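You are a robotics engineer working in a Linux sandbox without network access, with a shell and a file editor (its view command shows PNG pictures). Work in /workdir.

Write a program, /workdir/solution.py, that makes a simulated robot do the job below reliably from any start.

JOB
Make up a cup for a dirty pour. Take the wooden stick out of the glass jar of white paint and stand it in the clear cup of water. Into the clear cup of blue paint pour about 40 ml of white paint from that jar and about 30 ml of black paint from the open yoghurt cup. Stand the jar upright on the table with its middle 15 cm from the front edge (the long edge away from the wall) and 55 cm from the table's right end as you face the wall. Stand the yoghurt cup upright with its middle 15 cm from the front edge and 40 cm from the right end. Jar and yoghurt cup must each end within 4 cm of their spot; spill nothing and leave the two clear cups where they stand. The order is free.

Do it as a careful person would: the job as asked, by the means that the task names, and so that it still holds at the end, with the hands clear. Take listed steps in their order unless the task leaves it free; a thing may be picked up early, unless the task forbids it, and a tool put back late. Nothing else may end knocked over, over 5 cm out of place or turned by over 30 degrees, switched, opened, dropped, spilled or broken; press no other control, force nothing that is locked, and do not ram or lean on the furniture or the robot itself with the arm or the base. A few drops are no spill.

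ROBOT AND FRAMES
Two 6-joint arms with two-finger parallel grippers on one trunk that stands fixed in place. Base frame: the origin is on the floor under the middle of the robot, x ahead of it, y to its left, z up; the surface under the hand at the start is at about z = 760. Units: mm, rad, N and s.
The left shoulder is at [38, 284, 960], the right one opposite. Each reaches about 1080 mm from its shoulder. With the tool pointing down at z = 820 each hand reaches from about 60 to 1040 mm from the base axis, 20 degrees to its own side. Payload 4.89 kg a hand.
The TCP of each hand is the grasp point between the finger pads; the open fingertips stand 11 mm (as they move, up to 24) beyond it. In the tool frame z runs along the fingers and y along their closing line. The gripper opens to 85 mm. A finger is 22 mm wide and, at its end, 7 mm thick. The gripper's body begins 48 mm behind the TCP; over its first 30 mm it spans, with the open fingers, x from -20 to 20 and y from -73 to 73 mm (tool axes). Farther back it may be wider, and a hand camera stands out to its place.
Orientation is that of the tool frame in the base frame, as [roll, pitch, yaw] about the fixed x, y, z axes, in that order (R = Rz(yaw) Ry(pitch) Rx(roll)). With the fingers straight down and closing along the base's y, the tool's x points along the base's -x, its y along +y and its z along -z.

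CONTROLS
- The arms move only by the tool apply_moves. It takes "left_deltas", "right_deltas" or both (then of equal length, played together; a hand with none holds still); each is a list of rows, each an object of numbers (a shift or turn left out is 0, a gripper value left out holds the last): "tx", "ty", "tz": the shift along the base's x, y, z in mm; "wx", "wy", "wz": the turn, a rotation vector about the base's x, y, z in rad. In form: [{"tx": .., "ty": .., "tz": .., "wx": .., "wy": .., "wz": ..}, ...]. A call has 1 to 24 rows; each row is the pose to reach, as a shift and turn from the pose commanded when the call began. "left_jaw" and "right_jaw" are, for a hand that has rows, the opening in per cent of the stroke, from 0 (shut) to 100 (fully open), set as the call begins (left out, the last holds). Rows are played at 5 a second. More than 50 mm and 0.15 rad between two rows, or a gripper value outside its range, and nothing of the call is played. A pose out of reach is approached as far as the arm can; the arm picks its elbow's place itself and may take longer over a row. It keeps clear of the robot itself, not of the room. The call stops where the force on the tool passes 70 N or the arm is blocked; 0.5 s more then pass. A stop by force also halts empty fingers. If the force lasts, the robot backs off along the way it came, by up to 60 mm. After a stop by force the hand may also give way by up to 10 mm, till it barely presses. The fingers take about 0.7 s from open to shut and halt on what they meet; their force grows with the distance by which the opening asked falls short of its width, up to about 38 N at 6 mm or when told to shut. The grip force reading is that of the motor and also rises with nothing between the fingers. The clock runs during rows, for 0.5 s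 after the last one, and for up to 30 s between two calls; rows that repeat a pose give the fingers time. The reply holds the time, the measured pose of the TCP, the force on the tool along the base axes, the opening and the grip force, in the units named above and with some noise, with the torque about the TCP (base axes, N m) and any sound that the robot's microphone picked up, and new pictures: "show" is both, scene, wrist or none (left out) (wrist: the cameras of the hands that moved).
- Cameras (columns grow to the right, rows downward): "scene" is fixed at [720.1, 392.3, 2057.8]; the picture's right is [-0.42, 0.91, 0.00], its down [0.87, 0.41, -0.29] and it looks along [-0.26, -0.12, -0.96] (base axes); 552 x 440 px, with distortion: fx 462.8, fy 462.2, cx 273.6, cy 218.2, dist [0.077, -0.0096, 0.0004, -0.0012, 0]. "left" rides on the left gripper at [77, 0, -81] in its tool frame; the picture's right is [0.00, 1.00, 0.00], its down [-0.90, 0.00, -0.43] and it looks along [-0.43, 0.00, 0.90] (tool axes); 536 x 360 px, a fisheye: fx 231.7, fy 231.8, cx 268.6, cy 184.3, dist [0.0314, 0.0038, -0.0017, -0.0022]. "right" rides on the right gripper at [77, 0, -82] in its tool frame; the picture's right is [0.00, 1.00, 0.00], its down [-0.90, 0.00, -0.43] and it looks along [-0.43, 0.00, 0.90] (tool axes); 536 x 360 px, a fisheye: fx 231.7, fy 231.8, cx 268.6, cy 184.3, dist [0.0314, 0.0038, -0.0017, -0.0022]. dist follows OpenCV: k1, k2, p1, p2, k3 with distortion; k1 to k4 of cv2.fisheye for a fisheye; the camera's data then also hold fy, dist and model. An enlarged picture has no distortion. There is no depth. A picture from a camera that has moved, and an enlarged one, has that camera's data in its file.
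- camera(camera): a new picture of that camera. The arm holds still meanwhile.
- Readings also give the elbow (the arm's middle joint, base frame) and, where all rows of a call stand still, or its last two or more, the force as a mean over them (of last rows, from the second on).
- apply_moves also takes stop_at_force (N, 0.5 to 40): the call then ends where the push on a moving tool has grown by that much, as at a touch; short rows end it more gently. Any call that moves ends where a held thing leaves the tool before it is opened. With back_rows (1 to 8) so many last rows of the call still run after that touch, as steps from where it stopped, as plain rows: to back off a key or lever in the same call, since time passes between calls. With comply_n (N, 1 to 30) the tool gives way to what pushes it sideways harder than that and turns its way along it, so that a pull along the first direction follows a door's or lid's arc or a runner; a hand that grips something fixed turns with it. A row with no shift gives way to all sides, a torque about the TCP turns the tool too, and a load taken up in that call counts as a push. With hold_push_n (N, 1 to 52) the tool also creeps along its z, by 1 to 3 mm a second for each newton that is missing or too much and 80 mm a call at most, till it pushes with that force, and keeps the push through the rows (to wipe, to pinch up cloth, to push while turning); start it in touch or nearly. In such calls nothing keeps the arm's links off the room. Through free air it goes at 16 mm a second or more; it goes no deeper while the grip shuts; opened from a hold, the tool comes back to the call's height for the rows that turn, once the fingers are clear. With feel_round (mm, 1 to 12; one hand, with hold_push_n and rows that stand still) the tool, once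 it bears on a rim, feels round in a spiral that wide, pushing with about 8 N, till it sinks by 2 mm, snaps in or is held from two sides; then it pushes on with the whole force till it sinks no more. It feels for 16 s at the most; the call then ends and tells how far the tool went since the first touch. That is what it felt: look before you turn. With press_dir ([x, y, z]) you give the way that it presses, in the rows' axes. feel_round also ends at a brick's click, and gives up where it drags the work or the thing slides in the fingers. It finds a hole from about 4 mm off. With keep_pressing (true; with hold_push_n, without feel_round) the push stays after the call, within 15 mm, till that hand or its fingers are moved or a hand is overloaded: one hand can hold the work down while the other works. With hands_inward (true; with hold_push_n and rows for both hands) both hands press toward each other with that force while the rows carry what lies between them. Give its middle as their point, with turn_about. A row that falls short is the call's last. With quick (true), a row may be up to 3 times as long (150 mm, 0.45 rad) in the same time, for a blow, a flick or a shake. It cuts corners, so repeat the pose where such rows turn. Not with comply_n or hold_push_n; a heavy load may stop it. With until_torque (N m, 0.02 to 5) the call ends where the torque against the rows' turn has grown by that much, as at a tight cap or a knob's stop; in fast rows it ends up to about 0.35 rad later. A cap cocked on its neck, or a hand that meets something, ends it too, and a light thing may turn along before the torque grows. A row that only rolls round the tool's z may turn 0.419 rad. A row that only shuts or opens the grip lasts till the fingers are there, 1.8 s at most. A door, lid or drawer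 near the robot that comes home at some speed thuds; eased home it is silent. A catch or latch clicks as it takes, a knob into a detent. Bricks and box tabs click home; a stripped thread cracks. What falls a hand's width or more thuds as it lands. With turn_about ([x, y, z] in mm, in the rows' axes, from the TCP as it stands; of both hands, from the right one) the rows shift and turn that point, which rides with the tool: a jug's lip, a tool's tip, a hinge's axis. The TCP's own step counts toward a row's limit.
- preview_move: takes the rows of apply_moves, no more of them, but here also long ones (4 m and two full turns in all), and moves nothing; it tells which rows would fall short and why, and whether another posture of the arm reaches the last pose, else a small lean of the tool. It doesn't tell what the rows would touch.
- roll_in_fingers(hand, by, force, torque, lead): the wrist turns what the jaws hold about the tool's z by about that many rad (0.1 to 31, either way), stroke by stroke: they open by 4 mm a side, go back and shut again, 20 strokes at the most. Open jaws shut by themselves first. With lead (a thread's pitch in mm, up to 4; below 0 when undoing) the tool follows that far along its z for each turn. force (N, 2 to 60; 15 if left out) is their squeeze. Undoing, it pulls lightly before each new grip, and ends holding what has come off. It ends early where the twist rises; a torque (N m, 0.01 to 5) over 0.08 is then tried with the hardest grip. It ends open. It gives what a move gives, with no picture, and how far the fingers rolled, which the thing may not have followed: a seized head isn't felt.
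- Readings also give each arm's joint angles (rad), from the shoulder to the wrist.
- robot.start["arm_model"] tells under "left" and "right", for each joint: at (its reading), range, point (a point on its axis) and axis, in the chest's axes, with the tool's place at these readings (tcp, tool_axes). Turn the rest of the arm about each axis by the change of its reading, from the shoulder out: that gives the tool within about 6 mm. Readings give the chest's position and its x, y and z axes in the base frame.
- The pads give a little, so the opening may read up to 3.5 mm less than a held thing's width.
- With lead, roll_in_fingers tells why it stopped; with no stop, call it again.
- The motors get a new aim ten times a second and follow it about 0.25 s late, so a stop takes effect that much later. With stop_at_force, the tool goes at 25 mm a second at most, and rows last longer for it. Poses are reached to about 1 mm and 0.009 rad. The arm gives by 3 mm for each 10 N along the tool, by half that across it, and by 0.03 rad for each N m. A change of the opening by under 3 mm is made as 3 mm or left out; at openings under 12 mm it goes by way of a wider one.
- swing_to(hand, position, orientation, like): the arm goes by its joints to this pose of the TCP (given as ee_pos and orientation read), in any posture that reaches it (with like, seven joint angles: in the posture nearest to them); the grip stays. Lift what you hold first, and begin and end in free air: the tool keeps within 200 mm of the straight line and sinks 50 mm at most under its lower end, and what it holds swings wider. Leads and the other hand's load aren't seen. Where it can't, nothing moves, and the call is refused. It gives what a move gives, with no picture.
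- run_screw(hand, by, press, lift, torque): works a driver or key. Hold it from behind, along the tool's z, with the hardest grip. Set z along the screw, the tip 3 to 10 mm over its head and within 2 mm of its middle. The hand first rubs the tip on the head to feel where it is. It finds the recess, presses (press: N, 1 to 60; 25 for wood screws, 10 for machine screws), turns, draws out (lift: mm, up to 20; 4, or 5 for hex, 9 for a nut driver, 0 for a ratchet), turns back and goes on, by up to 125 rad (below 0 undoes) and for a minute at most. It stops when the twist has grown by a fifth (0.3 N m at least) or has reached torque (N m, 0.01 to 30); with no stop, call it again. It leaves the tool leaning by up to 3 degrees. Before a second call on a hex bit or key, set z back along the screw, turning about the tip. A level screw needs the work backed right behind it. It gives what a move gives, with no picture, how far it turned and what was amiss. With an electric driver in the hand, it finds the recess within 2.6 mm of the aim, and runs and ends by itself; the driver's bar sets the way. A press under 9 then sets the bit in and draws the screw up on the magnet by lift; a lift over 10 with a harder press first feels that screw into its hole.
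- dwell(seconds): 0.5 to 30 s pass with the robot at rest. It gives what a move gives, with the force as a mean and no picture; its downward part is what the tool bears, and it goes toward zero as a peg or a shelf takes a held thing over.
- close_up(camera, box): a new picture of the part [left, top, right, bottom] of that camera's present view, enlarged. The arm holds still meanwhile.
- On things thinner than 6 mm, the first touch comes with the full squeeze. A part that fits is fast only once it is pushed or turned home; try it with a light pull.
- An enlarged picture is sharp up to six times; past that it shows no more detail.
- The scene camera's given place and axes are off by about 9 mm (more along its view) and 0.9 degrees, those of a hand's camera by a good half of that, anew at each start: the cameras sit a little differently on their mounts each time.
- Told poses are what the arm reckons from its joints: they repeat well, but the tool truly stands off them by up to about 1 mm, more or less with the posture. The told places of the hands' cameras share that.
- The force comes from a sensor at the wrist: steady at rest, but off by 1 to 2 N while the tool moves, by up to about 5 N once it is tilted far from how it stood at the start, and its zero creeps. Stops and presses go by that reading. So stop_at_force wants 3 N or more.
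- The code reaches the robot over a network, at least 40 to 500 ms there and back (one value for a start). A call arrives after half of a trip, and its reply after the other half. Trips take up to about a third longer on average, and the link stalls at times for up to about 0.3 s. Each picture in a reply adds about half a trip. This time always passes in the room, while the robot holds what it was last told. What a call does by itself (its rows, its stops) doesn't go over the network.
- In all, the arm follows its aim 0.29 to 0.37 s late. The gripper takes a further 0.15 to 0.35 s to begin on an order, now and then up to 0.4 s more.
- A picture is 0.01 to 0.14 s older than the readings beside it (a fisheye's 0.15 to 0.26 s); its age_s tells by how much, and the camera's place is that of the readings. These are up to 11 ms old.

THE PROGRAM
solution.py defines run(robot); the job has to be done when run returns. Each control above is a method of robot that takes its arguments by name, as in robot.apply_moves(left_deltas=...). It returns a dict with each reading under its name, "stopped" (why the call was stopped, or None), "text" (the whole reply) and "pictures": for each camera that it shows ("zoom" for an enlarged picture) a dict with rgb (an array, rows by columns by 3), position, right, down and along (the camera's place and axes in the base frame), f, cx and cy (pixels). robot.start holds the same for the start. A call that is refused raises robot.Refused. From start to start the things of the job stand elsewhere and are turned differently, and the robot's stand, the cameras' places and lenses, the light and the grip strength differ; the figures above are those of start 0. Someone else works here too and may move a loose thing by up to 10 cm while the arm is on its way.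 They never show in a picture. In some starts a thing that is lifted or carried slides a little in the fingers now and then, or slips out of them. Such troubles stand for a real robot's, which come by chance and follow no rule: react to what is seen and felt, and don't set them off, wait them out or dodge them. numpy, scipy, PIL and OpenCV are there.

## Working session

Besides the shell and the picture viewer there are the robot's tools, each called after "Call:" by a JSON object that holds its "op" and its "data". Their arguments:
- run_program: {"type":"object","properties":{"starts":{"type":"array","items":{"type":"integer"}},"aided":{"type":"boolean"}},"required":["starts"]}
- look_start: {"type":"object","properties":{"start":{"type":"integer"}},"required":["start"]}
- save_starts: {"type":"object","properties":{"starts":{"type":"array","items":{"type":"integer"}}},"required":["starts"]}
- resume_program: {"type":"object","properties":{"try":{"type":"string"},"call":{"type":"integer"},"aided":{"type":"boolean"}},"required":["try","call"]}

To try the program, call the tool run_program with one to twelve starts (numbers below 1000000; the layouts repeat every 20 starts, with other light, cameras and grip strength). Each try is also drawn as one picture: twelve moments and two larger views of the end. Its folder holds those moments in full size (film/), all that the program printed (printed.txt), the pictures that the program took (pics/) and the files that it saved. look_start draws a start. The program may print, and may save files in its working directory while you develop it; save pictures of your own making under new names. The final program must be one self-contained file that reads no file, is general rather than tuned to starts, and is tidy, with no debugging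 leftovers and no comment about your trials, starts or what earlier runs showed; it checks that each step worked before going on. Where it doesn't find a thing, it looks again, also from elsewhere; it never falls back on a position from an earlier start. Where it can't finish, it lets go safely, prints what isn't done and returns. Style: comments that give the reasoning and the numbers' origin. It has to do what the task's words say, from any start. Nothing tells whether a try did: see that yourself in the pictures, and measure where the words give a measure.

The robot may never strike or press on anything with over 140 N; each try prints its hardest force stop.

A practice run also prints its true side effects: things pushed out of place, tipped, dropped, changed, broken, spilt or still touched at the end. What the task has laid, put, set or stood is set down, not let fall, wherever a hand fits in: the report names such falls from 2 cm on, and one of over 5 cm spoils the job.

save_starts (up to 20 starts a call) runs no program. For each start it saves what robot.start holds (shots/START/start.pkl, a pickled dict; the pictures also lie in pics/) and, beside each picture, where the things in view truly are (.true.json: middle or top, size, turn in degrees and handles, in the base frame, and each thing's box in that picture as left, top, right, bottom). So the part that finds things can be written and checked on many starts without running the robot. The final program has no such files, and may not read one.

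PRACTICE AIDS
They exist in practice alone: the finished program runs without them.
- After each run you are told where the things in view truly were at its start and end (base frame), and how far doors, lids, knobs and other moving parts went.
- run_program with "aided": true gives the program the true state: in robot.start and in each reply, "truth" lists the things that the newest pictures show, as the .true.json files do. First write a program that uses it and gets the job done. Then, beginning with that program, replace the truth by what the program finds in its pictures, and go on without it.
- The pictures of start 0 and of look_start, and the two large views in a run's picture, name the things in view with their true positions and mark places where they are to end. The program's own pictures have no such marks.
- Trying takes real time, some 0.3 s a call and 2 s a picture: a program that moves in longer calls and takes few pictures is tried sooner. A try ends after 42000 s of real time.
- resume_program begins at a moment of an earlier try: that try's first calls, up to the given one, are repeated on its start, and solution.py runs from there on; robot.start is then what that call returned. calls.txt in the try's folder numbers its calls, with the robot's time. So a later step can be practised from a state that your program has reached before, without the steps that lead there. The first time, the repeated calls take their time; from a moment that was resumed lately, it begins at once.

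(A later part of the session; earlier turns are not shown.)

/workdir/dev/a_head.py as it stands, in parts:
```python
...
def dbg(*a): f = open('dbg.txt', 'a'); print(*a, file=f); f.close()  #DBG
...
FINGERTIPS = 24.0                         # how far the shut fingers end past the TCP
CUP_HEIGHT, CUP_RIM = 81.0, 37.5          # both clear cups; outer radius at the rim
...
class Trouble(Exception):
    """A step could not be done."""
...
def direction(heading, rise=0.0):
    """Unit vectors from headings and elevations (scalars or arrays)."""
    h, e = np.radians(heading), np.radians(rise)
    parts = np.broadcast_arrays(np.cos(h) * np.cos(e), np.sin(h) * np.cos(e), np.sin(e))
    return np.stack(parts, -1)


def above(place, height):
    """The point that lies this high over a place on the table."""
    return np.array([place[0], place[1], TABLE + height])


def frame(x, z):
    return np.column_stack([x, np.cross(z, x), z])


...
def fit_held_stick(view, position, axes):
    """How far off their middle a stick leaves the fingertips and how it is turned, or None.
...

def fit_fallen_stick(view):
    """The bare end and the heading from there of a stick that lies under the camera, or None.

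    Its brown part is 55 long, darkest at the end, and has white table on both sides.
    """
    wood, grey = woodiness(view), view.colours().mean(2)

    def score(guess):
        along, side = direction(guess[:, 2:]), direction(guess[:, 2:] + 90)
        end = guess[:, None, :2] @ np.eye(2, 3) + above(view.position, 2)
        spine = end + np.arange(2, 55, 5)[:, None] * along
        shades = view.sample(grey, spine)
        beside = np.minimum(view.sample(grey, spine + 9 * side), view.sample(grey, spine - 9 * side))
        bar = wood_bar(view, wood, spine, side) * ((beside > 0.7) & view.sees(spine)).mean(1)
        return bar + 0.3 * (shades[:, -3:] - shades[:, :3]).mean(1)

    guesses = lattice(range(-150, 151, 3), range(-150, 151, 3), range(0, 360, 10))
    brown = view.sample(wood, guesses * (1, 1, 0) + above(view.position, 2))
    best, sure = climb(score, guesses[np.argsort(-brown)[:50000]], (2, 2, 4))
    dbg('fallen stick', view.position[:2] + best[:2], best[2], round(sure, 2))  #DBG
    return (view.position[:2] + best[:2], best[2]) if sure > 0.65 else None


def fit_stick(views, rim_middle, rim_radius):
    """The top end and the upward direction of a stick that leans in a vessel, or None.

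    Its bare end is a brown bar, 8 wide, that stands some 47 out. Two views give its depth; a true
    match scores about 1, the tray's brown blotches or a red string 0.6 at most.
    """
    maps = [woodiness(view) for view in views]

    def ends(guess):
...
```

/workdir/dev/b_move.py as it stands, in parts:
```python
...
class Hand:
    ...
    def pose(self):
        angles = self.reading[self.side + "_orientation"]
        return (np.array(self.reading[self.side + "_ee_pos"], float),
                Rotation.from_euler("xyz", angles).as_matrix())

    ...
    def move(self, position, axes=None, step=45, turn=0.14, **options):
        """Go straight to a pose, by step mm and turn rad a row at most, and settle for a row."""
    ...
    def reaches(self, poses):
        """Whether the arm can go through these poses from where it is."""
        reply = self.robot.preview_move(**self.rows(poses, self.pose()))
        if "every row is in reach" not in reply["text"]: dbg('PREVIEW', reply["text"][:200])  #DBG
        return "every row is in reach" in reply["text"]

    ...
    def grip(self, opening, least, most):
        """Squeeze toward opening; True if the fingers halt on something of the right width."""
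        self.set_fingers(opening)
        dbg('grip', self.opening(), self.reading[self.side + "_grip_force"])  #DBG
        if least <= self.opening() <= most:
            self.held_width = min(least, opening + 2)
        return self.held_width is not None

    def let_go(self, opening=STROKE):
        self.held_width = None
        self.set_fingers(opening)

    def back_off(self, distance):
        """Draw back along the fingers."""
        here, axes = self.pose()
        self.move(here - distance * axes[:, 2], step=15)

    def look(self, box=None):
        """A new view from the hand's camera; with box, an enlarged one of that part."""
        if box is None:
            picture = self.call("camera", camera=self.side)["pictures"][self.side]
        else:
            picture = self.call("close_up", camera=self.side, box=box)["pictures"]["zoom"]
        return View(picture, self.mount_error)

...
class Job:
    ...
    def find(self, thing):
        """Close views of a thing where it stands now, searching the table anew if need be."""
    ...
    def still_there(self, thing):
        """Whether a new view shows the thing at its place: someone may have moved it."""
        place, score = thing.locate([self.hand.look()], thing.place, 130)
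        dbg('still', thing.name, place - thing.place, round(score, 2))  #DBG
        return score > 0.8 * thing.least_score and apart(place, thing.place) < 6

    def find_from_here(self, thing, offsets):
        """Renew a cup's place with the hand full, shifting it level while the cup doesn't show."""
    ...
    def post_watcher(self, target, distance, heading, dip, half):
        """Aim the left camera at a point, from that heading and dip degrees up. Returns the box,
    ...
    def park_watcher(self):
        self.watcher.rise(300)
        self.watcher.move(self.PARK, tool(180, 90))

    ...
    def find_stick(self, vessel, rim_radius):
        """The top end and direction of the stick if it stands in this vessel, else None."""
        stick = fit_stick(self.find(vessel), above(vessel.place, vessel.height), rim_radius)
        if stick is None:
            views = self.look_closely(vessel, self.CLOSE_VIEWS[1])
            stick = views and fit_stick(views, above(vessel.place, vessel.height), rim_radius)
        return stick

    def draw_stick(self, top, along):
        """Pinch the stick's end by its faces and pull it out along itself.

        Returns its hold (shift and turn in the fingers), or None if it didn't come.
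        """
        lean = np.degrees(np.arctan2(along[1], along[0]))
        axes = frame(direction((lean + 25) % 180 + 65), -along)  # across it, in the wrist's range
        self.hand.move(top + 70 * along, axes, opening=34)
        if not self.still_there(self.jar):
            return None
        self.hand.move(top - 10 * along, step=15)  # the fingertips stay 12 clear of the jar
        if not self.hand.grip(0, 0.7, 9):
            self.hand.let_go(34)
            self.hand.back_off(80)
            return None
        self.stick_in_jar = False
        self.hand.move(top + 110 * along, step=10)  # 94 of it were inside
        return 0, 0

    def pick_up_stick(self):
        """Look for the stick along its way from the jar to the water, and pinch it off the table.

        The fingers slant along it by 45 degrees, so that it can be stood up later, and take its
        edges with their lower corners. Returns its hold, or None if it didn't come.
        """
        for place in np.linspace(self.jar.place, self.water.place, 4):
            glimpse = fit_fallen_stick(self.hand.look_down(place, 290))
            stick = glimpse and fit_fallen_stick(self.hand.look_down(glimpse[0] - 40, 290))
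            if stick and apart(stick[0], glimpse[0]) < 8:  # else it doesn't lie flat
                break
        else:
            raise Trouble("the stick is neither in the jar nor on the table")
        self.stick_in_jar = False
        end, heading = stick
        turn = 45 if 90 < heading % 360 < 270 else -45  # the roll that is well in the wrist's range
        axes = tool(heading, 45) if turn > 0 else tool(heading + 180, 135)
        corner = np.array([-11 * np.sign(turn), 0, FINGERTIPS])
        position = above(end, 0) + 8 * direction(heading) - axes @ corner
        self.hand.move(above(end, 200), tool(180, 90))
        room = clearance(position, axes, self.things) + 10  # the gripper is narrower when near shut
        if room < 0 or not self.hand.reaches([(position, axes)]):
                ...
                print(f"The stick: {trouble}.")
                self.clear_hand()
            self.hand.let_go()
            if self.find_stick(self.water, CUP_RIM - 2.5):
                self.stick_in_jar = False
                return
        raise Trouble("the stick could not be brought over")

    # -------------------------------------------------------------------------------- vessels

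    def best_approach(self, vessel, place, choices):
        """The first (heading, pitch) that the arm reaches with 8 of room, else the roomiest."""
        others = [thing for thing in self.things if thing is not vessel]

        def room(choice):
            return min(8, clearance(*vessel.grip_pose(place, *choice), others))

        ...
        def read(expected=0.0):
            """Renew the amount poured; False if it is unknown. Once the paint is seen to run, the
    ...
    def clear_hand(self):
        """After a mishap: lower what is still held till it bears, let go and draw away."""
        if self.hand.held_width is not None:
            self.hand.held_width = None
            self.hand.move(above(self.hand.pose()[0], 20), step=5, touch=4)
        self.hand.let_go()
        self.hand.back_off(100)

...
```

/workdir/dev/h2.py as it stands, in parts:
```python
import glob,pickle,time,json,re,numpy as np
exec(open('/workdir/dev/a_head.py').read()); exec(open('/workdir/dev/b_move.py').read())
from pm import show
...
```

```bash
cd /workdir; cp dev/a_head.py dev/a_head.v6; cp dev/b_move.py dev/b_move.v6; python3 - <<'E'
p='dev/a_head.py'; s=open(p).read()
def rep(a,b):
    global s
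    assert s.count(a)==1,(a,s.count(a))
    s=s.replace(a,b)
i=s.index('def fit_fallen_stick('); j=s.index('def fit_stick(')
s=s[:i]+s[j:]
open(p,'w').write(s)
p='dev/b_move.py'; s=open(p).read()
i=s.index('    def draw_stick('); j=s.index('    # -------------------------------------------------------------------------------- vessels')
s=s[:i]+'''    def draw_stick(self, top, along):
        """Pinch the stick's end by its faces and pull it out along itself. True if it came."""
        lean = np.degrees(np.arctan2(along[1], along[0]))
        axes = frame(direction((lean + 25) % 180 + 65), -along)  # across it, in the wrist's range
        self.hand.move(top + 70 * along, axes, opening=34)
        if not self.still_there(self.jar):
            return False
        self.hand.move(top - 10 * along, step=15)  # the fingertips stay 12 short of the jar's rim
        if not self.hand.grip(0, 0.7, 9):
            self.hand.let_go(34)
            self.hand.back_off(80)
            return False
        self.stick_in_jar = False
        self.hand.move(top + 110 * along, step=10)  # 94 of it were inside
        return True

    def stick_pose(self, hold, length, rise=90, back=0):
        """The tool pose that has the stick, if it were this long past the fingertips, standing on
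        the water cup's floor (3 thick). It rises at that angle from so far behind the middle."""
        shift, turn = hold
        across = 180 if turn > -5 else 90  # so that the hand leans toward its shoulder, in reach
        along = direction(across + 90, rise)
        unturn = Rotation.from_euler("y", -turn, degrees=True).as_matrix()
        axes = frame(direction(across), -along) @ unturn
        foot = above(self.water.place, 3) - back * direction(across + 90)
        return foot + length * along - axes @ (shift, 0, FINGERTIPS), axes

    def dip_stick(self):
        """Lower the stick to the water cup's floor, lean it to the rim and let it go.

        A turn of 15 degrees in the fingers would make it miss the cup. So the other hand looks at
        it first, and it is let go only once it has felt the floor.
        """
        over_cup = 235, 75, 28  # its tip is then over the cup's middle, 20 or more over the rim
        for _ in range(4):
            self.hand.move(*self.stick_pose((0, 0), *over_cup), step=25, turn=0.12)
            position, axes = self.hand.pose()
            box = self.post_watcher(position + 70 * axes[:, 2], 300, 90, 40, 70)
            hold = fit_held_stick(self.watcher.look(box), position, axes) or (0, 0)
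            self.park_watcher()
            if self.find_from_here(self.water, ((0, 0), (-50, 0), (0, -60), (50, 0), (0, 60))) > 15:
                continue
            over, inside = self.stick_pose(hold, *over_cup), self.stick_pose(hold, 142)
            if not self.hand.reaches([over, inside]):
                raise Trouble("the cup of water is out of reach")
            self.hand.move(*over, step=25, turn=0.1)
            self.hand.move(*inside, step=15)
            # Of its 140, 106 are past the fingertips, and up to 130 if it has slid.
            if self.hand.move(*self.stick_pose(hold, 92), step=2, touch=3):
                break
            self.hand.move(*over, step=15)
        else:
            raise Trouble("the water cup's floor was not felt")
        length = self.hand.pose()[0][2] - self.stick_pose(hold, 0)[0][2]
        dbg('stick length', length)  #DBG
        self.hand.move(*self.stick_pose(hold, length + 5), step=8)
        # It comes to rest at 55 degrees; at 65 it is still clear of the rim and has little way left.
        self.hand.move(*self.stick_pose(hold, length + 2, 65, 14), step=8, turn=0.06)
        self.hand.let_go(30)
        self.hand.back_off(70)

    def stand_stick(self):
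        """Bring the stick over to the water, anew if it falls back, till it is seen to stand there."""
        for _ in range(5):
            self.find(self.water)
            stick = self.find_stick(self.jar, 24)
            if stick is None:
                raise Trouble("the stick was not found in the jar")
            self.stick_in_jar = True
            try:
                if not self.draw_stick(*stick):
                    continue
                self.dip_stick()
            except Trouble as trouble:
                print(f"The stick: {trouble}.")
                self.clear_hand()
            self.hand.let_go()
            if self.find_stick(self.water, CUP_RIM - 2.5):
                return
        raise Trouble("the stick could not be brought over")

'''+s[j:]
open(p,'w').write(s)
E
cat dev/a_head.py dev/b_move.py > solution.py; cat >> solution.py <<'E'

def run(robot):
    np.set_printoptions(precision=1, suppress=True, linewidth=160)
    job = Job(robot); h = job.hand
    h.mount_error = np.array([2.9, -1.3, 1.8, 0, 0, 0]); job.watcher.mount_error = np.array([-4.1, 1, 7.1, 0, 0, 0])
    job.water.place = np.array([589.5, 246.1]); h.held_width = 0.7
    job.dip_stick(); h.let_go()
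    print(job.find_stick(job.water, 35))
E
```

```text
(no output)
```

Call:
{"op": "resume_program", "data": {"try": "019_start56", "call": 28}}

```text
start 56: the program ran to its end; ended at 90 s after 20 calls; force stops 0; side effects: none; picture: runs/029_start56/film.png
truly, at the start (base frame, mm): stir stick middle [841.0, 130.0, 824.0], turned -99.0 degrees; mixing cup middle [588.0, 245.0, 801.0], turned -161.0 degrees; paint jar middle [843.0, 139.0, 802.0], turned -90.0 degrees; cup of blue middle [712.0, -192.0, 801.0], turned 90.0 degrees; table front strip top [515.0, 350.0, 760.0], turned -90.0 degrees; yoghurt cup middle [972.0, 102.0, 788.0], turned -90.0 degrees; small riser cup middle [776.0, 305.0, 780.0], turned -90.0 degrees; kitchen scale tare button middle [844.0, -365.0, 779.0], slid to -0.0 (shut 0.0, open 2.0)
truly, at the end (base frame, mm): stir stick middle [569.0, 247.0, 822.0], turned -179.0 degrees; mixing cup middle [588.0, 245.0, 801.0], turned -161.0 degrees; paint jar middle [843.0, 140.0, 802.0], turned -90.0 degrees; cup of blue middle [712.0, -192.0, 801.0], turned 90.0 degrees; table front strip top [515.0, 350.0, 760.0], turned -90.0 degrees; yoghurt cup middle [972.0, 102.0, 788.0], turned -90.0 degrees; small riser cup middle [776.0, 305.0, 780.0], turned -90.0 degrees; pulling string middle [809.0, 80.0, 761.0]; small riser cup middle [779.0, 453.0, 780.0], turned -90.0 degrees; flower painting middle [881.0, 377.0, 805.0], turned -91.0 degrees; round drip tray middle [875.0, 381.0, 770.0], turned -90.0 degrees; twine end middle [1009.0, 131.0, 765.0]; twine spool middle [1033.0, 148.0, 807.0], turned -90.0 degrees
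truly, parts that move: kitchen scale tare button slides from 0 (shut) to 2 (open) mm: -0 at the start, -0 to -0 on the way, -0 at the end
(array([530.3, 247.6, 877.6]), array([-0.5, -0. ,  0.8]))
```

```bash
cd /workdir; cat runs/029_start56/dbg.txt | cut -c1-200
```

```text
held stick [ -2.4 -20.1] [1.0, 0.9700000286102295]
here cup of water [-3.4 -0.3] 0.8
STOP 73.0 [585.8 240.1 924. ] stopped in row 5 (right hand): the force on the tool changed by as much as was asked; the 
stick length 137.64266860084172
close cup of water [589.5 246.1] 0.62
stick [-35.3   2.6 182.4  56.7  43.7] 1.01
```

```bash
cd /workdir; cat dev/build.sh; wc dev/a_head.py dev/b_move.py; ls runs | tail -30
```

```text
#!/bin/bash
cd /workdir/dev
if [ "$1" = final ]; then cat a_head.py b_move.py | grep -v '#DBG$' > ../solution.py; else cat a_head.py b_move.py > ../solution.py; fi
python3 -m py_compile ../solution.py && wc ../solution.py
  497  3352 24892 dev/a_head.py
  645  3897 34442 dev/b_move.py
 1142  7249 59334 total
018_start34
018_start35
018_start37
018_start40
018_start41
018_start42
018_start43
018_start44
019_start35
019_start45
019_start46
019_start47
019_start48
019_start49
019_start51
019_start56
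019_start57
019_start58
019_start59
019_start60
020_start56
021_start57
022_start56
023_start56
024_start56
025_start56
026_start56
027_start56
028_start56
029_start56
```

```bash
cd /workdir; cat dev/a_head.py | sed -n 1,520p
```

```text
"""Make up a cup for a dirty pour.

The right hand does the work: it stands the stick in the water, then takes the yoghurt cup and the
jar in turn, pours from each and stands it on its spot. The left hand only lends its camera: it
watches the level in the blue cup from the side, and the rise of that level gives the millilitres.

Lengths are in mm and angles in degrees. A heading counts from the base's x toward its y, a pitch
from level downward. The sizes of the things were measured in enlarged pictures.
"""
from contextlib import suppress

import cv2
import numpy as np
from scipy import ndimage
from scipy.optimize import least_squares
from scipy.spatial.transform import Rotation

def dbg(*a): f = open('dbg.txt', 'a'); print(*a, file=f); f.close()  #DBG
UP = np.array([0.0, 0.0, 1.0])
TABLE = 760.0
SHOULDER, REACH = np.array([38.0, -284.0, 960.0]), 1120.0  # of the right arm, with 40 to spare
STROKE = 85.0
CAMERA_AT = np.array([77.0, 0.0, -81.5])  # a hand's camera in the tool frame
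CAMERA_LEAN = 25.6                        # it looks this much past the fingers' direction
FINGERTIPS = 24.0                         # how far the shut fingers end past the TCP
CUP_HEIGHT, CUP_RIM = 81.0, 37.5          # both clear cups; outer radius at the rim
CUP_FOOT, CUP_FLARE = 24.3, 0.133         # their inner radius at the table, and its gain per mm
LEAST_MOUTH = 0.33                        # a mouth's outline scores 0.43 to 0.77, by the light
ENOUGH = 0.85                             # a pour that has reached this share is not topped up
OVERHEAD = 130.0                          # clears all that stands about; the stick is tallest, 124


class Trouble(Exception):
    """A step could not be done."""


class Slipped(Trouble):
    """What the hand held has left it."""


# ------------------------------------------------------------------------------------ geometry

def direction(heading, rise=0.0):
    """Unit vectors from headings and elevations (scalars or arrays)."""
    h, e = np.radians(heading), np.radians(rise)
    parts = np.broadcast_arrays(np.cos(h) * np.cos(e), np.sin(h) * np.cos(e), np.sin(e))
    return np.stack(parts, -1)


def above(place, height):
    """The point that lies this high over a place on the table."""
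    return np.array([place[0], place[1], TABLE + height])


def frame(x, z):
    return np.column_stack([x, np.cross(z, x), z])


def tool(heading, pitch):
    """Fingers along heading and pitch, closing level; the camera is on top for a pitch under 90."""
    return frame(direction(heading, 90 - pitch), direction(heading, -pitch))


def camera_pose(target, distance, heading, pitch):
    """The tool pose that has the camera look at target from this distance."""
    axes = tool(heading, pitch)
    along = direction(heading, -pitch - CAMERA_LEAN)
    return target - distance * along - axes @ CAMERA_AT, axes


def apart(a, b):
    return float(np.linalg.norm(np.subtract(a[:2], b[:2])))


def lattice(*ranges):
    """All combinations of the ranges' values, one to a row."""
    return np.stack(np.meshgrid(*ranges, indexing="ij"), -1).reshape(-1, len(ranges)).astype(float)


def climb(score, guesses, spread):
    """Maximise score by scattering, ever more narrowly, round the best guesses."""
    rng = np.random.default_rng(0)
    for shrink in (1, 1, 0.7, 0.5, 0.35, 0.25, 0.15):
        best = guesses[np.argsort(-score(guesses))[:50]]
        scatter = rng.normal(size=(1500, len(spread))) * shrink * np.array(spread)
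        guesses = np.vstack([best, np.repeat(best, 30, axis=0) + scatter])
    scores = score(guesses)
    return guesses[np.argsort(-scores)[:25]].mean(0), scores.max()


# ------------------------------------------------------------------------------------ pictures

class View:
    """A picture and its camera, corrected by the mount's error (3 shifts, 3 turns; camera axes)."""

    def __init__(self, picture, mount_error):
        self.picture = picture
        told = np.column_stack([picture["right"], picture["down"], picture["along"]])
        self.position = picture["position"] + told @ mount_error[:3]
        self.axes = told @ Rotation.from_rotvec(mount_error[3:]).as_matrix()

    def colours(self):
        """The picture scaled so that the white table, most of its brighter part, is (1, 1, 1)."""
        rgb = self.picture["rgb"].astype(np.float32)
        brightness = rgb.sum(2)
        low, high = np.percentile(brightness, (60, 90))
        return rgb / np.median(rgb[(brightness >= low) & (brightness <= high)], axis=0)

    def bearings(self, points):
        """The angle (rad) of points from the optical axis, and their direction in the picture."""
        local = (points - self.position) @ self.axes
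        off = np.linalg.norm(local[..., :2], axis=-1, keepdims=True) + 1e-9
        return np.arctan2(off, local[..., 2:]), local[..., :2] / off

    def pixels(self, points):
        p = self.picture
        angle, way = self.bearings(points)
        if p.get("model") == "fisheye":
            radius = angle * np.polyval([*p["dist"][::-1], 1], angle ** 2)
        else:
            radius = np.tan(angle)
        return way * radius * [p["f"], p.get("fy", p["f"])] + [p["cx"], p["cy"]]

    def sample(self, image, points):
        """The values of a one-channel image where these points of the room appear."""
        uv = self.pixels(points)
        return ndimage.map_coordinates(image, [uv[..., 1], uv[..., 0]], order=1)

    def sees(self, points):
        """Which points lie in the picture, within the lens's circle and clear of the open hand."""
        angle, way = self.bearings(points)
        right, down = np.moveaxis(angle * way, -1, 0)
        uv = self.pixels(points)
        inside = ((uv > 1) & (uv < np.array(self.picture["rgb"].shape[1::-1]) - 2)).all(-1)
        hand = (down > 0.55) | ((down > 0.12) & (np.abs(right) > 0.29))
        return inside & (angle[..., 0] < 1.08) & ~hand


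def mount_error(picture, position, axes, opening):
    """How the camera sits off its told place, from the outline of the open fingers.

    The black fingers are rigid with the camera, so their edges against the table are a target of
    known shape. This takes the error on the table from some 7 mm down to 1 or 2.
    """
    tip, half_width, thickness, gap = 10.6, 10.6, 7.0, opening / 2
    edges = ([((half_width - 1.2, gap + y, tip), (0, 1, 0)) for y in np.linspace(2, 5, 4)]
             + [((x, gap, tip), (1, 0, 0)) for x in np.linspace(-6, 7, 8)]
             + [((-half_width, gap, tip - z), (0, 0, 1)) for z in np.linspace(6, 32, 12)]
             + [((half_width, gap + thickness, tip - z), (0, 0, 1)) for z in (4, 5.5, 7)])
    edges = np.array([(point, along, (0, gap + 3, -5)) for point, along in edges])
    edges = np.vstack([edges, edges * [1, -1, 1]]) @ axes.T
    points, along, cores = position + edges[:, 0], edges[:, 1], position + edges[:, 2]
    grey = picture["rgb"].astype(np.float32).mean(2)

    def brightness(uv):
        return ndimage.map_coordinates(grey, [uv[..., 1], uv[..., 0]], order=1)

    def outline(error):
        view = View(picture, error)
        uv = view.pixels(points)
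        normal = (view.pixels(points + along) - uv)[:, ::-1] * [1, -1]
        normal /= np.linalg.norm(normal, axis=1, keepdims=True)
        outward = np.sign(((uv - view.pixels(cores)) * normal).sum(1, keepdims=True))
        return uv, normal * outward

    # First slide the whole outline over the picture, at several distances of the camera.
    shifts = lattice(range(-32, 33), range(-32, 33))[:, None]
    matches = []
    for depth in range(-24, 25, 2):
        uv, normal = outline(np.array([0, 0, depth, 0, 0, 0]))
        outer, inner = brightness(uv + shifts + 1.5 * normal), brightness(uv + shifts - 1.5 * normal)
        contrast = np.clip((outer - inner) / (outer + inner + 20), -0.3, 0.3).mean(1)
        matches.append((contrast.max(), uv + shifts[contrast.argmax()], normal))
    _, uv, normal = max(matches, key=lambda match: match[0])

    # Then find each edge to a fraction of a pixel and fit, held by the mount's stated scatter.
    error, scatter = np.zeros(6), np.array([3, 3, 6, 0.005, 0.005, 0.005])
    across = np.arange(-3, 3.01, 0.25)
    for _ in range(3):
        profile = brightness(uv[:, None] + across[:, None] * normal[:, None])
        rise = profile[:, 4:] - profile[:, :-4]
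        rise = np.clip(rise - 0.4 * rise.max(1, keepdims=True), 0, None)
        seen = uv + normal * ((rise @ across[2:-2]) / (rise.sum(1) + 1e-6))[:, None]
        clear = profile[:, -4] - profile[:, 3] > 40

        def misfit(trial):
            gaps = ((View(picture, trial).pixels(points) - seen) * normal).sum(1)
            return np.r_[gaps[clear], trial / scatter]

        error = least_squares(misfit, error, loss="soft_l1", f_scale=0.5, x_scale=scatter).x
        uv, normal = outline(error)
    return error, clear.mean()


def table_corner(view):
    """The table's front right corner and the heading toward the wall, or None.

    Both edges are straight steps from the floor to the white top, strongest in the blue channel.
    """
    shade = np.log(view.colours()[..., 2] + 0.05)
    foot = above(view.position, 0)

    def edge(headings, offsets, stretch):
        heading, offset, run = np.meshgrid(headings, offsets, stretch, indexing="ij")
        inward = direction(heading)
        line = foot + offset[..., None] * inward + run[..., None] * direction(heading + 90)
        seen = view.sees(line - 5 * inward) & view.sees(line + 5 * inward)
        top, floor = view.sample(shade, line + 5 * inward), view.sample(shade, line - 5 * inward)
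        step = np.clip((top - floor) / 0.5, -1, 1) * (top > -0.5) * seen
        score = step.sum(2) / np.maximum(seen.sum(2), len(stretch) / 2)
        score = ndimage.uniform_filter1d(score, 5, axis=1)
        i, j = np.unravel_index(score.argmax(), score.shape)
        return headings[i], offsets[j], score[i, j]

    turn, front, sure = edge(np.arange(-20, 20.1, 0.5), np.arange(-300, 200, 2.0),
                             np.arange(-100, 400, 10.0))
    _, end, sure_too = edge([turn + 90], np.arange(-500, 100, 2.0), -front - np.arange(10, 250, 10.0))
    dbg('corner', sure, sure_too)  #DBG
    if min(sure, sure_too) < 0.4:
        return None
    return foot + front * direction(turn) + end * direction(turn + 90), turn


class Plan:
    """A picture laid out on a level plane, where a round thing of that height is a true circle."""

    def __init__(self, view, middle, reach, step):
        self.step, self.border = step, int(45 / step)  # the border holds the widest ring
        self.size = 2 * int(reach / step) + 1
        span = step * (np.arange(self.size + 2 * self.border) - self.size // 2 - self.border)
        points = middle + lattice(span, span, [0]).reshape(len(span), len(span), 3)
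        uv = view.pixels(points).astype(np.float32)
        rgb = cv2.remap(view.colours(), uv[..., 0], uv[..., 1], cv2.INTER_LINEAR)
        rgb[~view.sees(points)] = np.nan
        self.red, self.green, self.blue = np.moveaxis(rgb, -1, 0)
        self.shade = np.log(rgb.mean(2) + 0.05)
        self.places = points[self.border:-self.border, self.border:-self.border]

    def ring(self, image, radius, count=32):
        """For every place, the image's values at count points of a circle round it."""
        shifts = self.border + direction(np.arange(count) * 360 / count) * radius / self.step
        flags = cv2.INTER_LINEAR | cv2.WARP_INVERSE_MAP
        return np.array([cv2.warpAffine(image, np.float32([[1, 0, y], [0, 1, x]]),
                                        (self.size, self.size), flags=flags) for x, y, _ in shifts])


def agreement(evidence):
    """The mean round a ring, each point counting 1 at most and a hidden one nothing."""
    return np.nan_to_num(np.clip(evidence, -1, 1)).mean(0)


def jar_score(plan):
    """The rim, 24 to 27 in radius, with white within. It is some 10 % brighter than its two sides
    together, though the bare table on one side may be just as bright."""
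    rim, inner, outer = (plan.ring(plan.shade, radius) for radius in (25.5, 22.8, 28.2))
    ridge = np.minimum(rim - (inner + outer) / 2, rim - np.maximum(inner, outer) + 0.06)
    white = np.log(np.minimum(plan.red, plan.blue) + 0.05)
    filled = np.clip(1 + agreement(plan.ring(white, 12, 8) / 0.3 + 1), 0, 1)
    return agreement(ridge / 0.08) * filled


def yoghurt_score(plan):
    """A black opening, 26.5 in radius, in a flange that is six times as bright."""
    step = plan.ring(plan.shade, 29) - plan.ring(plan.shade, 24.5)
    return agreement(step / 1.8) * np.clip(agreement(-plan.ring(plan.shade, 15, 8)), 0, 1)


def blue_score(plan):
    """A disc of strong blue, as wide as the cup is at that level, on the bright table. Its middle
    may be white or black by then."""
    radius = CUP_FOOT + CUP_FLARE * (plan.places[0, 0, 2] - TABLE)
    blueness = (plan.blue - plan.red) / (plan.blue + plan.red + 0.1)
    step = (plan.ring(blueness, radius - 2.7) - plan.ring(blueness, radius + 4.8)) / 0.5
    bright = np.clip(plan.ring(plan.shade, radius + 9) + 0.9, 0, None) / 0.4
    return agreement(np.minimum(step, bright))


def water_score(plan):
    """A disc, 30 in radius, that is a fifth darker than the table and faintly blue-green."""
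    tint = ((plan.green + plan.blue) / 2 - plan.red) / (plan.green + plan.red + 0.1)
    tint = np.clip(tint, 0, None) * (tint < 0.1) * (plan.green > 0.35)
    tinted = (plan.ring(tint, 28) - plan.ring(tint, 32.5)) / 0.04
    darker = (plan.ring(plan.shade, 32.5) - plan.ring(plan.shade, 28)) / 0.2
    filled = np.clip(agreement(plan.ring(tint, 15, 8) / 0.02), 0, 1)
    return agreement(np.minimum(tinted, darker)) * filled


class Thing:
    """A round thing on the table. It is known by a circle at some height, which score rates."""

    def __init__(self, name, score, circle_height, least_score, radius, height):
        self.name, self.score, self.circle_height = name, score, circle_height
        self.least_score, self.radius, self.height = least_score, radius, height
        self.place = None

    def locate(self, views, near, reach):
        """The likeliest place within reach of near and its mean score over the views."""
        for half, step in ((reach, 1.5), (4, 0.4)):
            plans = [Plan(view, above(near, self.circle_height), half, step) for view in views]
            score = np.mean([self.score(plan) for plan in plans], axis=0)
            score *= np.linalg.norm(plans[0].places - SHOULDER, axis=-1) < REACH
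            near = plans[0].places[np.unravel_index(score.argmax(), score.shape)]
        weight = np.clip(score - 0.9 * score.max(), 1e-9, None)
        return np.tensordot(weight, plans[0].places, 2)[:2] / weight.sum(), score.max()


def fit_outline(view, outline, band, guesses, spread):
    """The guess whose outline (points, outward directions) lies best on edges, and its score."""
    shade = np.log(cv2.GaussianBlur(view.colours(), (0, 0), 1.0).mean(2) + 0.1)

    def score(guess):
        points, out = outline(guess)
        change = view.sample(shade, points + band * out) - view.sample(shade, points - band * out)
        return np.sqrt(np.minimum(np.abs(change), 0.6)).mean(1)  # weak edges count too

    return climb(score, guesses, spread)


def flange_heading(view, middle):
    """The heading, 0 to 90, that a flat of the yoghurt cup's flange faces.

    The flange is a rounded square, 64 across the flats and 79 across the corners. Only the corners
    are fitted, since the flats run close by the far stronger edge of the opening.
    """
    angle = lattice(range(0, 360, 90), range(18, 73, 6)).sum(1)
    radius = 32 / np.linalg.norm(direction(angle), ord=5, axis=1, keepdims=True)

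    def outline(guess):
        out = direction(guess[:, :1] + angle)
        return middle + guess[:, None, 1:] @ np.eye(2, 3) + radius * out, out

    guesses = lattice(range(0, 90, 2), range(-2, 3), range(-2, 3))
    return fit_outline(view, outline, 1.2, guesses, (1, 0.3, 0.3))[0][0] % 90


def fit_mouth(view, middle, axes, radius):
    """How far a mouth between the fingers is off middle, along the vessel's axes, and the score."""
    out = direction(np.arange(0, 360, 10)) @ axes.T

    def outline(shift):
        return (middle + shift @ axes.T)[:, None] + radius * out, out

    guesses = lattice(range(-12, 13), range(-12, 13), range(-20, 7, 2))
    return fit_outline(view, outline, 0.7, guesses, (0.6, 0.6, 1.5))


def woodiness(view):
    """From 0 to 1, how much each pixel looks like the stick's bare end: warm, dull and not red."""
    red, green, blue = np.moveaxis(cv2.GaussianBlur(view.colours(), (0, 0), 1.0) + 0.03, -1, 0)
    warm, not_red = np.log(red / blue) / 0.2, (0.75 - np.log(red / green)) / 0.2
    return np.clip([warm, not_red, (0.95 - blue) / 0.25], 0, 1).prod(0)


def wood_bar(view, wood, spine, side):
    """From -1 to 1, how well rows of points lie along a brown bar, 8 wide, with none beside it."""
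    bands = [view.sample(wood, spine + k * side) for k in (-6, -2.5, 0, 2.5, 6)]
    return (np.minimum(bands[1], bands[3]) + bands[2] - bands[0] - bands[4]).mean(1) / 2


def fit_held_stick(view, position, axes):
    """How far off their middle a stick leaves the fingertips and how it is turned, or None.

    It is seen on its face, and can only turn in that plane. The brown past the fingertips finds it;
    the faint edges of the painted part sharpen the angle.
    """
    wood = woodiness(view)
    shade = np.log(cv2.GaussianBlur(view.colours(), (0, 0), 1.5).mean(2) + 0.1)

    def signs(guess):
        turned = axes @ Rotation.from_euler("y", guess[:, 1:], degrees=True).as_matrix()
        side, along = turned[:, None, :, 0], turned[:, None, :, 2]
        pinch = position + FINGERTIPS * axes[:, 2] + guess[:, :1, None] * axes[:, 0]
        spine = pinch + np.arange(6, 100, 3)[:, None] * along
        edges = [view.sample(shade, spine + 3.2 * k * side) - view.sample(shade, spine + 5 * k * side)
                 for k in (-1, 1)]
        sharpness = np.minimum(np.abs(edges) / 0.1, 1).mean((0, 2))
        return wood_bar(view, wood, spine[:, :5], side), sharpness

    guesses = lattice(range(-16, 17), range(-60, 61))
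    best, _ = climb(lambda guess: sum(signs(guess)), guesses, (0.5, 0.5))
    dbg('held stick', best, np.round(signs(best[None]), 2).ravel().tolist())  #DBG
    return tuple(best) if signs(best[None])[0] > 0.4 else None


def fit_stick(views, rim_middle, rim_radius):
    """The top end and the upward direction of a stick that leans in a vessel, or None.

    Its bare end is a brown bar, 8 wide, that stands some 47 out. Two views give its depth; a true
    match scores about 1, the tray's brown blotches or a red string 0.6 at most.
    """
    maps = [woodiness(view) for view in views]

    def ends(guess):
        """A guess is where the stick passes the rim (x, y), its heading, rise and free length."""
        along = direction(guess[..., 2], guess[..., 3])
        return rim_middle + guess[..., :2] @ np.eye(2, 3) + guess[..., 4:] * along, along

    def score(guess):
        top, along = ends(guess)
        spine = top[:, None] - np.arange(2, 40, 5)[:, None] * along[:, None]
        total = 0
        for view, wood in zip(views, maps):
            side = np.cross(along, top - view.position)[:, None]
            side /= np.linalg.norm(side, axis=-1, keepdims=True)
            end = view.sample(wood, top - 1.5 * along) - view.sample(wood, top + 1.5 * along)
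            total = total + wood_bar(view, wood, spine, side) + 0.3 * end
        return total / len(views)

    rest, skew, rise, length = lattice(range(0, 360, 5), range(-20, 21, 10), range(48, 80, 5),
                                       range(36, 62, 5)).T
    guesses = np.column_stack([(rim_radius - 2) * direction(rest)[:, :2], rest + skew, rise, length])
    best, sure = climb(score, guesses, (1.5, 1.5, 4, 3, 3))
    dbg('stick', best.round(1), round(sure, 2))  #DBG
    return ends(best) if sure > 0.65 else None


def cup_volume(level):
    """Millilitres in a clear cup, a cut cone, that is filled to this height over the table."""
    return np.pi * ((CUP_FOOT + CUP_FLARE * level) ** 3 - CUP_FOOT ** 3) / (3000 * CUP_FLARE)


class Gauge:
    """Follows the level in the blue cup through enlarged views from one place at its side.

    There are two signs of it: the line where the paint meets the cup's far wall, and the bubbles
    that gather on it once something runs in. The line can stand still while paint trickles in; the
    bubbles rise at once, so they carry the reading on from where the line last moved.
    """

    def __init__(self, view, place, untouched):
        sight = place - view.position[:2]
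        self.heading = np.degrees(np.arctan2(sight[1], sight[0]))
        # The line comes out level only if the cup's middle is right to 1 across the line of sight.
        middles = above(place, 0) + np.arange(-10, 10.1, 0.5)[:, None] * direction(self.heading + 90)
        lines = [self.wall_line(view, middle, np.arange(12, 72, 0.1)) for middle in middles]
        best = int(np.argmax([share for _, share in lines]))
        self.middle, (self.line, share) = middles[best], lines[best]
        dbg('gauge', self.middle[:2] - place, round(self.line, 1), round(share, 2))  #DBG
        if share < 0.35:
            raise Trouble("the level in the blue cup could not be read")
        grid = lattice(np.arange(-24, 24, 0.5), np.arange(-24, 24, 0.5), [0])
        self.surface = self.middle + grid[np.linalg.norm(grid, axis=1) < 24]
        # Untouched paint has no bubbles, and it climbs the wall by 1.4 till something runs in.
        self.view_at_line = None if untouched else view
        self.level = self.line - 1.4 * untouched

    @staticmethod
    def redness(view):
        """Both blue and black paint are dark in the red channel; the table and bubbles are not."""
        return np.log(view.colours()[..., 0] + 0.05)

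    def wall_line(self, view, middle, levels):
        """The likeliest of the levels, and the share of the far wall that shows a step there."""
        way = direction(self.heading + np.linspace(-55, 55, 37))
        wall = middle + way[:, None] * (CUP_FOOT + CUP_FLARE * levels)[:, None] + levels[:, None] * UP
        profile = ndimage.grey_opening(view.sample(self.redness(view), wall), size=(1, 21))  # no glints
        step = ndimage.correlate1d(profile, np.r_[-np.ones(10), 0, np.ones(10)] / 10, axis=1)
        share = np.clip(step / 0.7, 0, 1).mean(0)
        near = np.abs(levels - levels[share.argmax()]) <= 2  # ripples are up to 2 high
        return float(np.median(levels[near][step[:, near].argmax(1)])), share.max()

    def bubble_level(self, view, levels):
        """The likeliest of the levels for the bubbles, and their weighted correlation there.

        Sharp edges against dark paint count, and mainly where the picture has changed: that leaves
        out the soft stain of the poured paint, the glints and the marks on the cup.
        """
        if self.view_at_line is None:
            return self.level, 0.0
        old, new = (cv2.GaussianBlur(self.redness(v), (0, 0), 1) for v in (self.view_at_line, view))
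        dark = np.clip((-0.35 - ndimage.grey_opening(old, size=(17, 17))) / 0.25, 0, 1)
        old, new = (red - cv2.GaussianBlur(red, (0, 0), 3) for red in (old, new))
        counts = dark * np.clip(cv2.GaussianBlur(np.abs(new - old), (0, 0), 2) / 0.04 - 0.5, 0.1, 1)
        then, now = self.surface + self.line * UP, self.surface + levels[:, None, None] * UP
        pattern, seen = view.sample(old, then), view.sample(new, now)
        weight = view.sample(counts, then) * view.sample(counts, now)
        match = (weight * seen) @ pattern / np.sqrt(
            (weight * seen ** 2).sum(1) * (weight @ pattern ** 2) + 1e-9)
        return float(levels[match.argmax()]), match.max()

    def update(self, view):
        """Read the level from a new view. False if it shows neither sign.

        A true line shows on over 0.4 of the wall and a false one on 0.3, so a line that has moved
        overrules the bubbles. Those match by chance up to 0.45, and no flow lifts them by over 2.5
        between two views.
        """
        line, share = self.wall_line(view, self.middle, np.arange(self.line - 3, self.level + 10, 0.1))
        afloat, match = self.bubble_level(view, self.level + np.arange(-2.5, 7, 0.1))
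        self.last = (line, share, afloat, match)  #DBG
        line_seen, bubbles_seen = share > 0.33, match > 0.5
        if line_seen and abs(line - self.line) > 0.7:
            self.level = (line + afloat) / 2 if bubbles_seen and abs(line - afloat) < 1.5 else line
            self.line, self.view_at_line = line, view
        elif bubbles_seen:
            self.level = np.clip(afloat, self.line, self.level + 2.5)
        return line_seen or bubbles_seen
```

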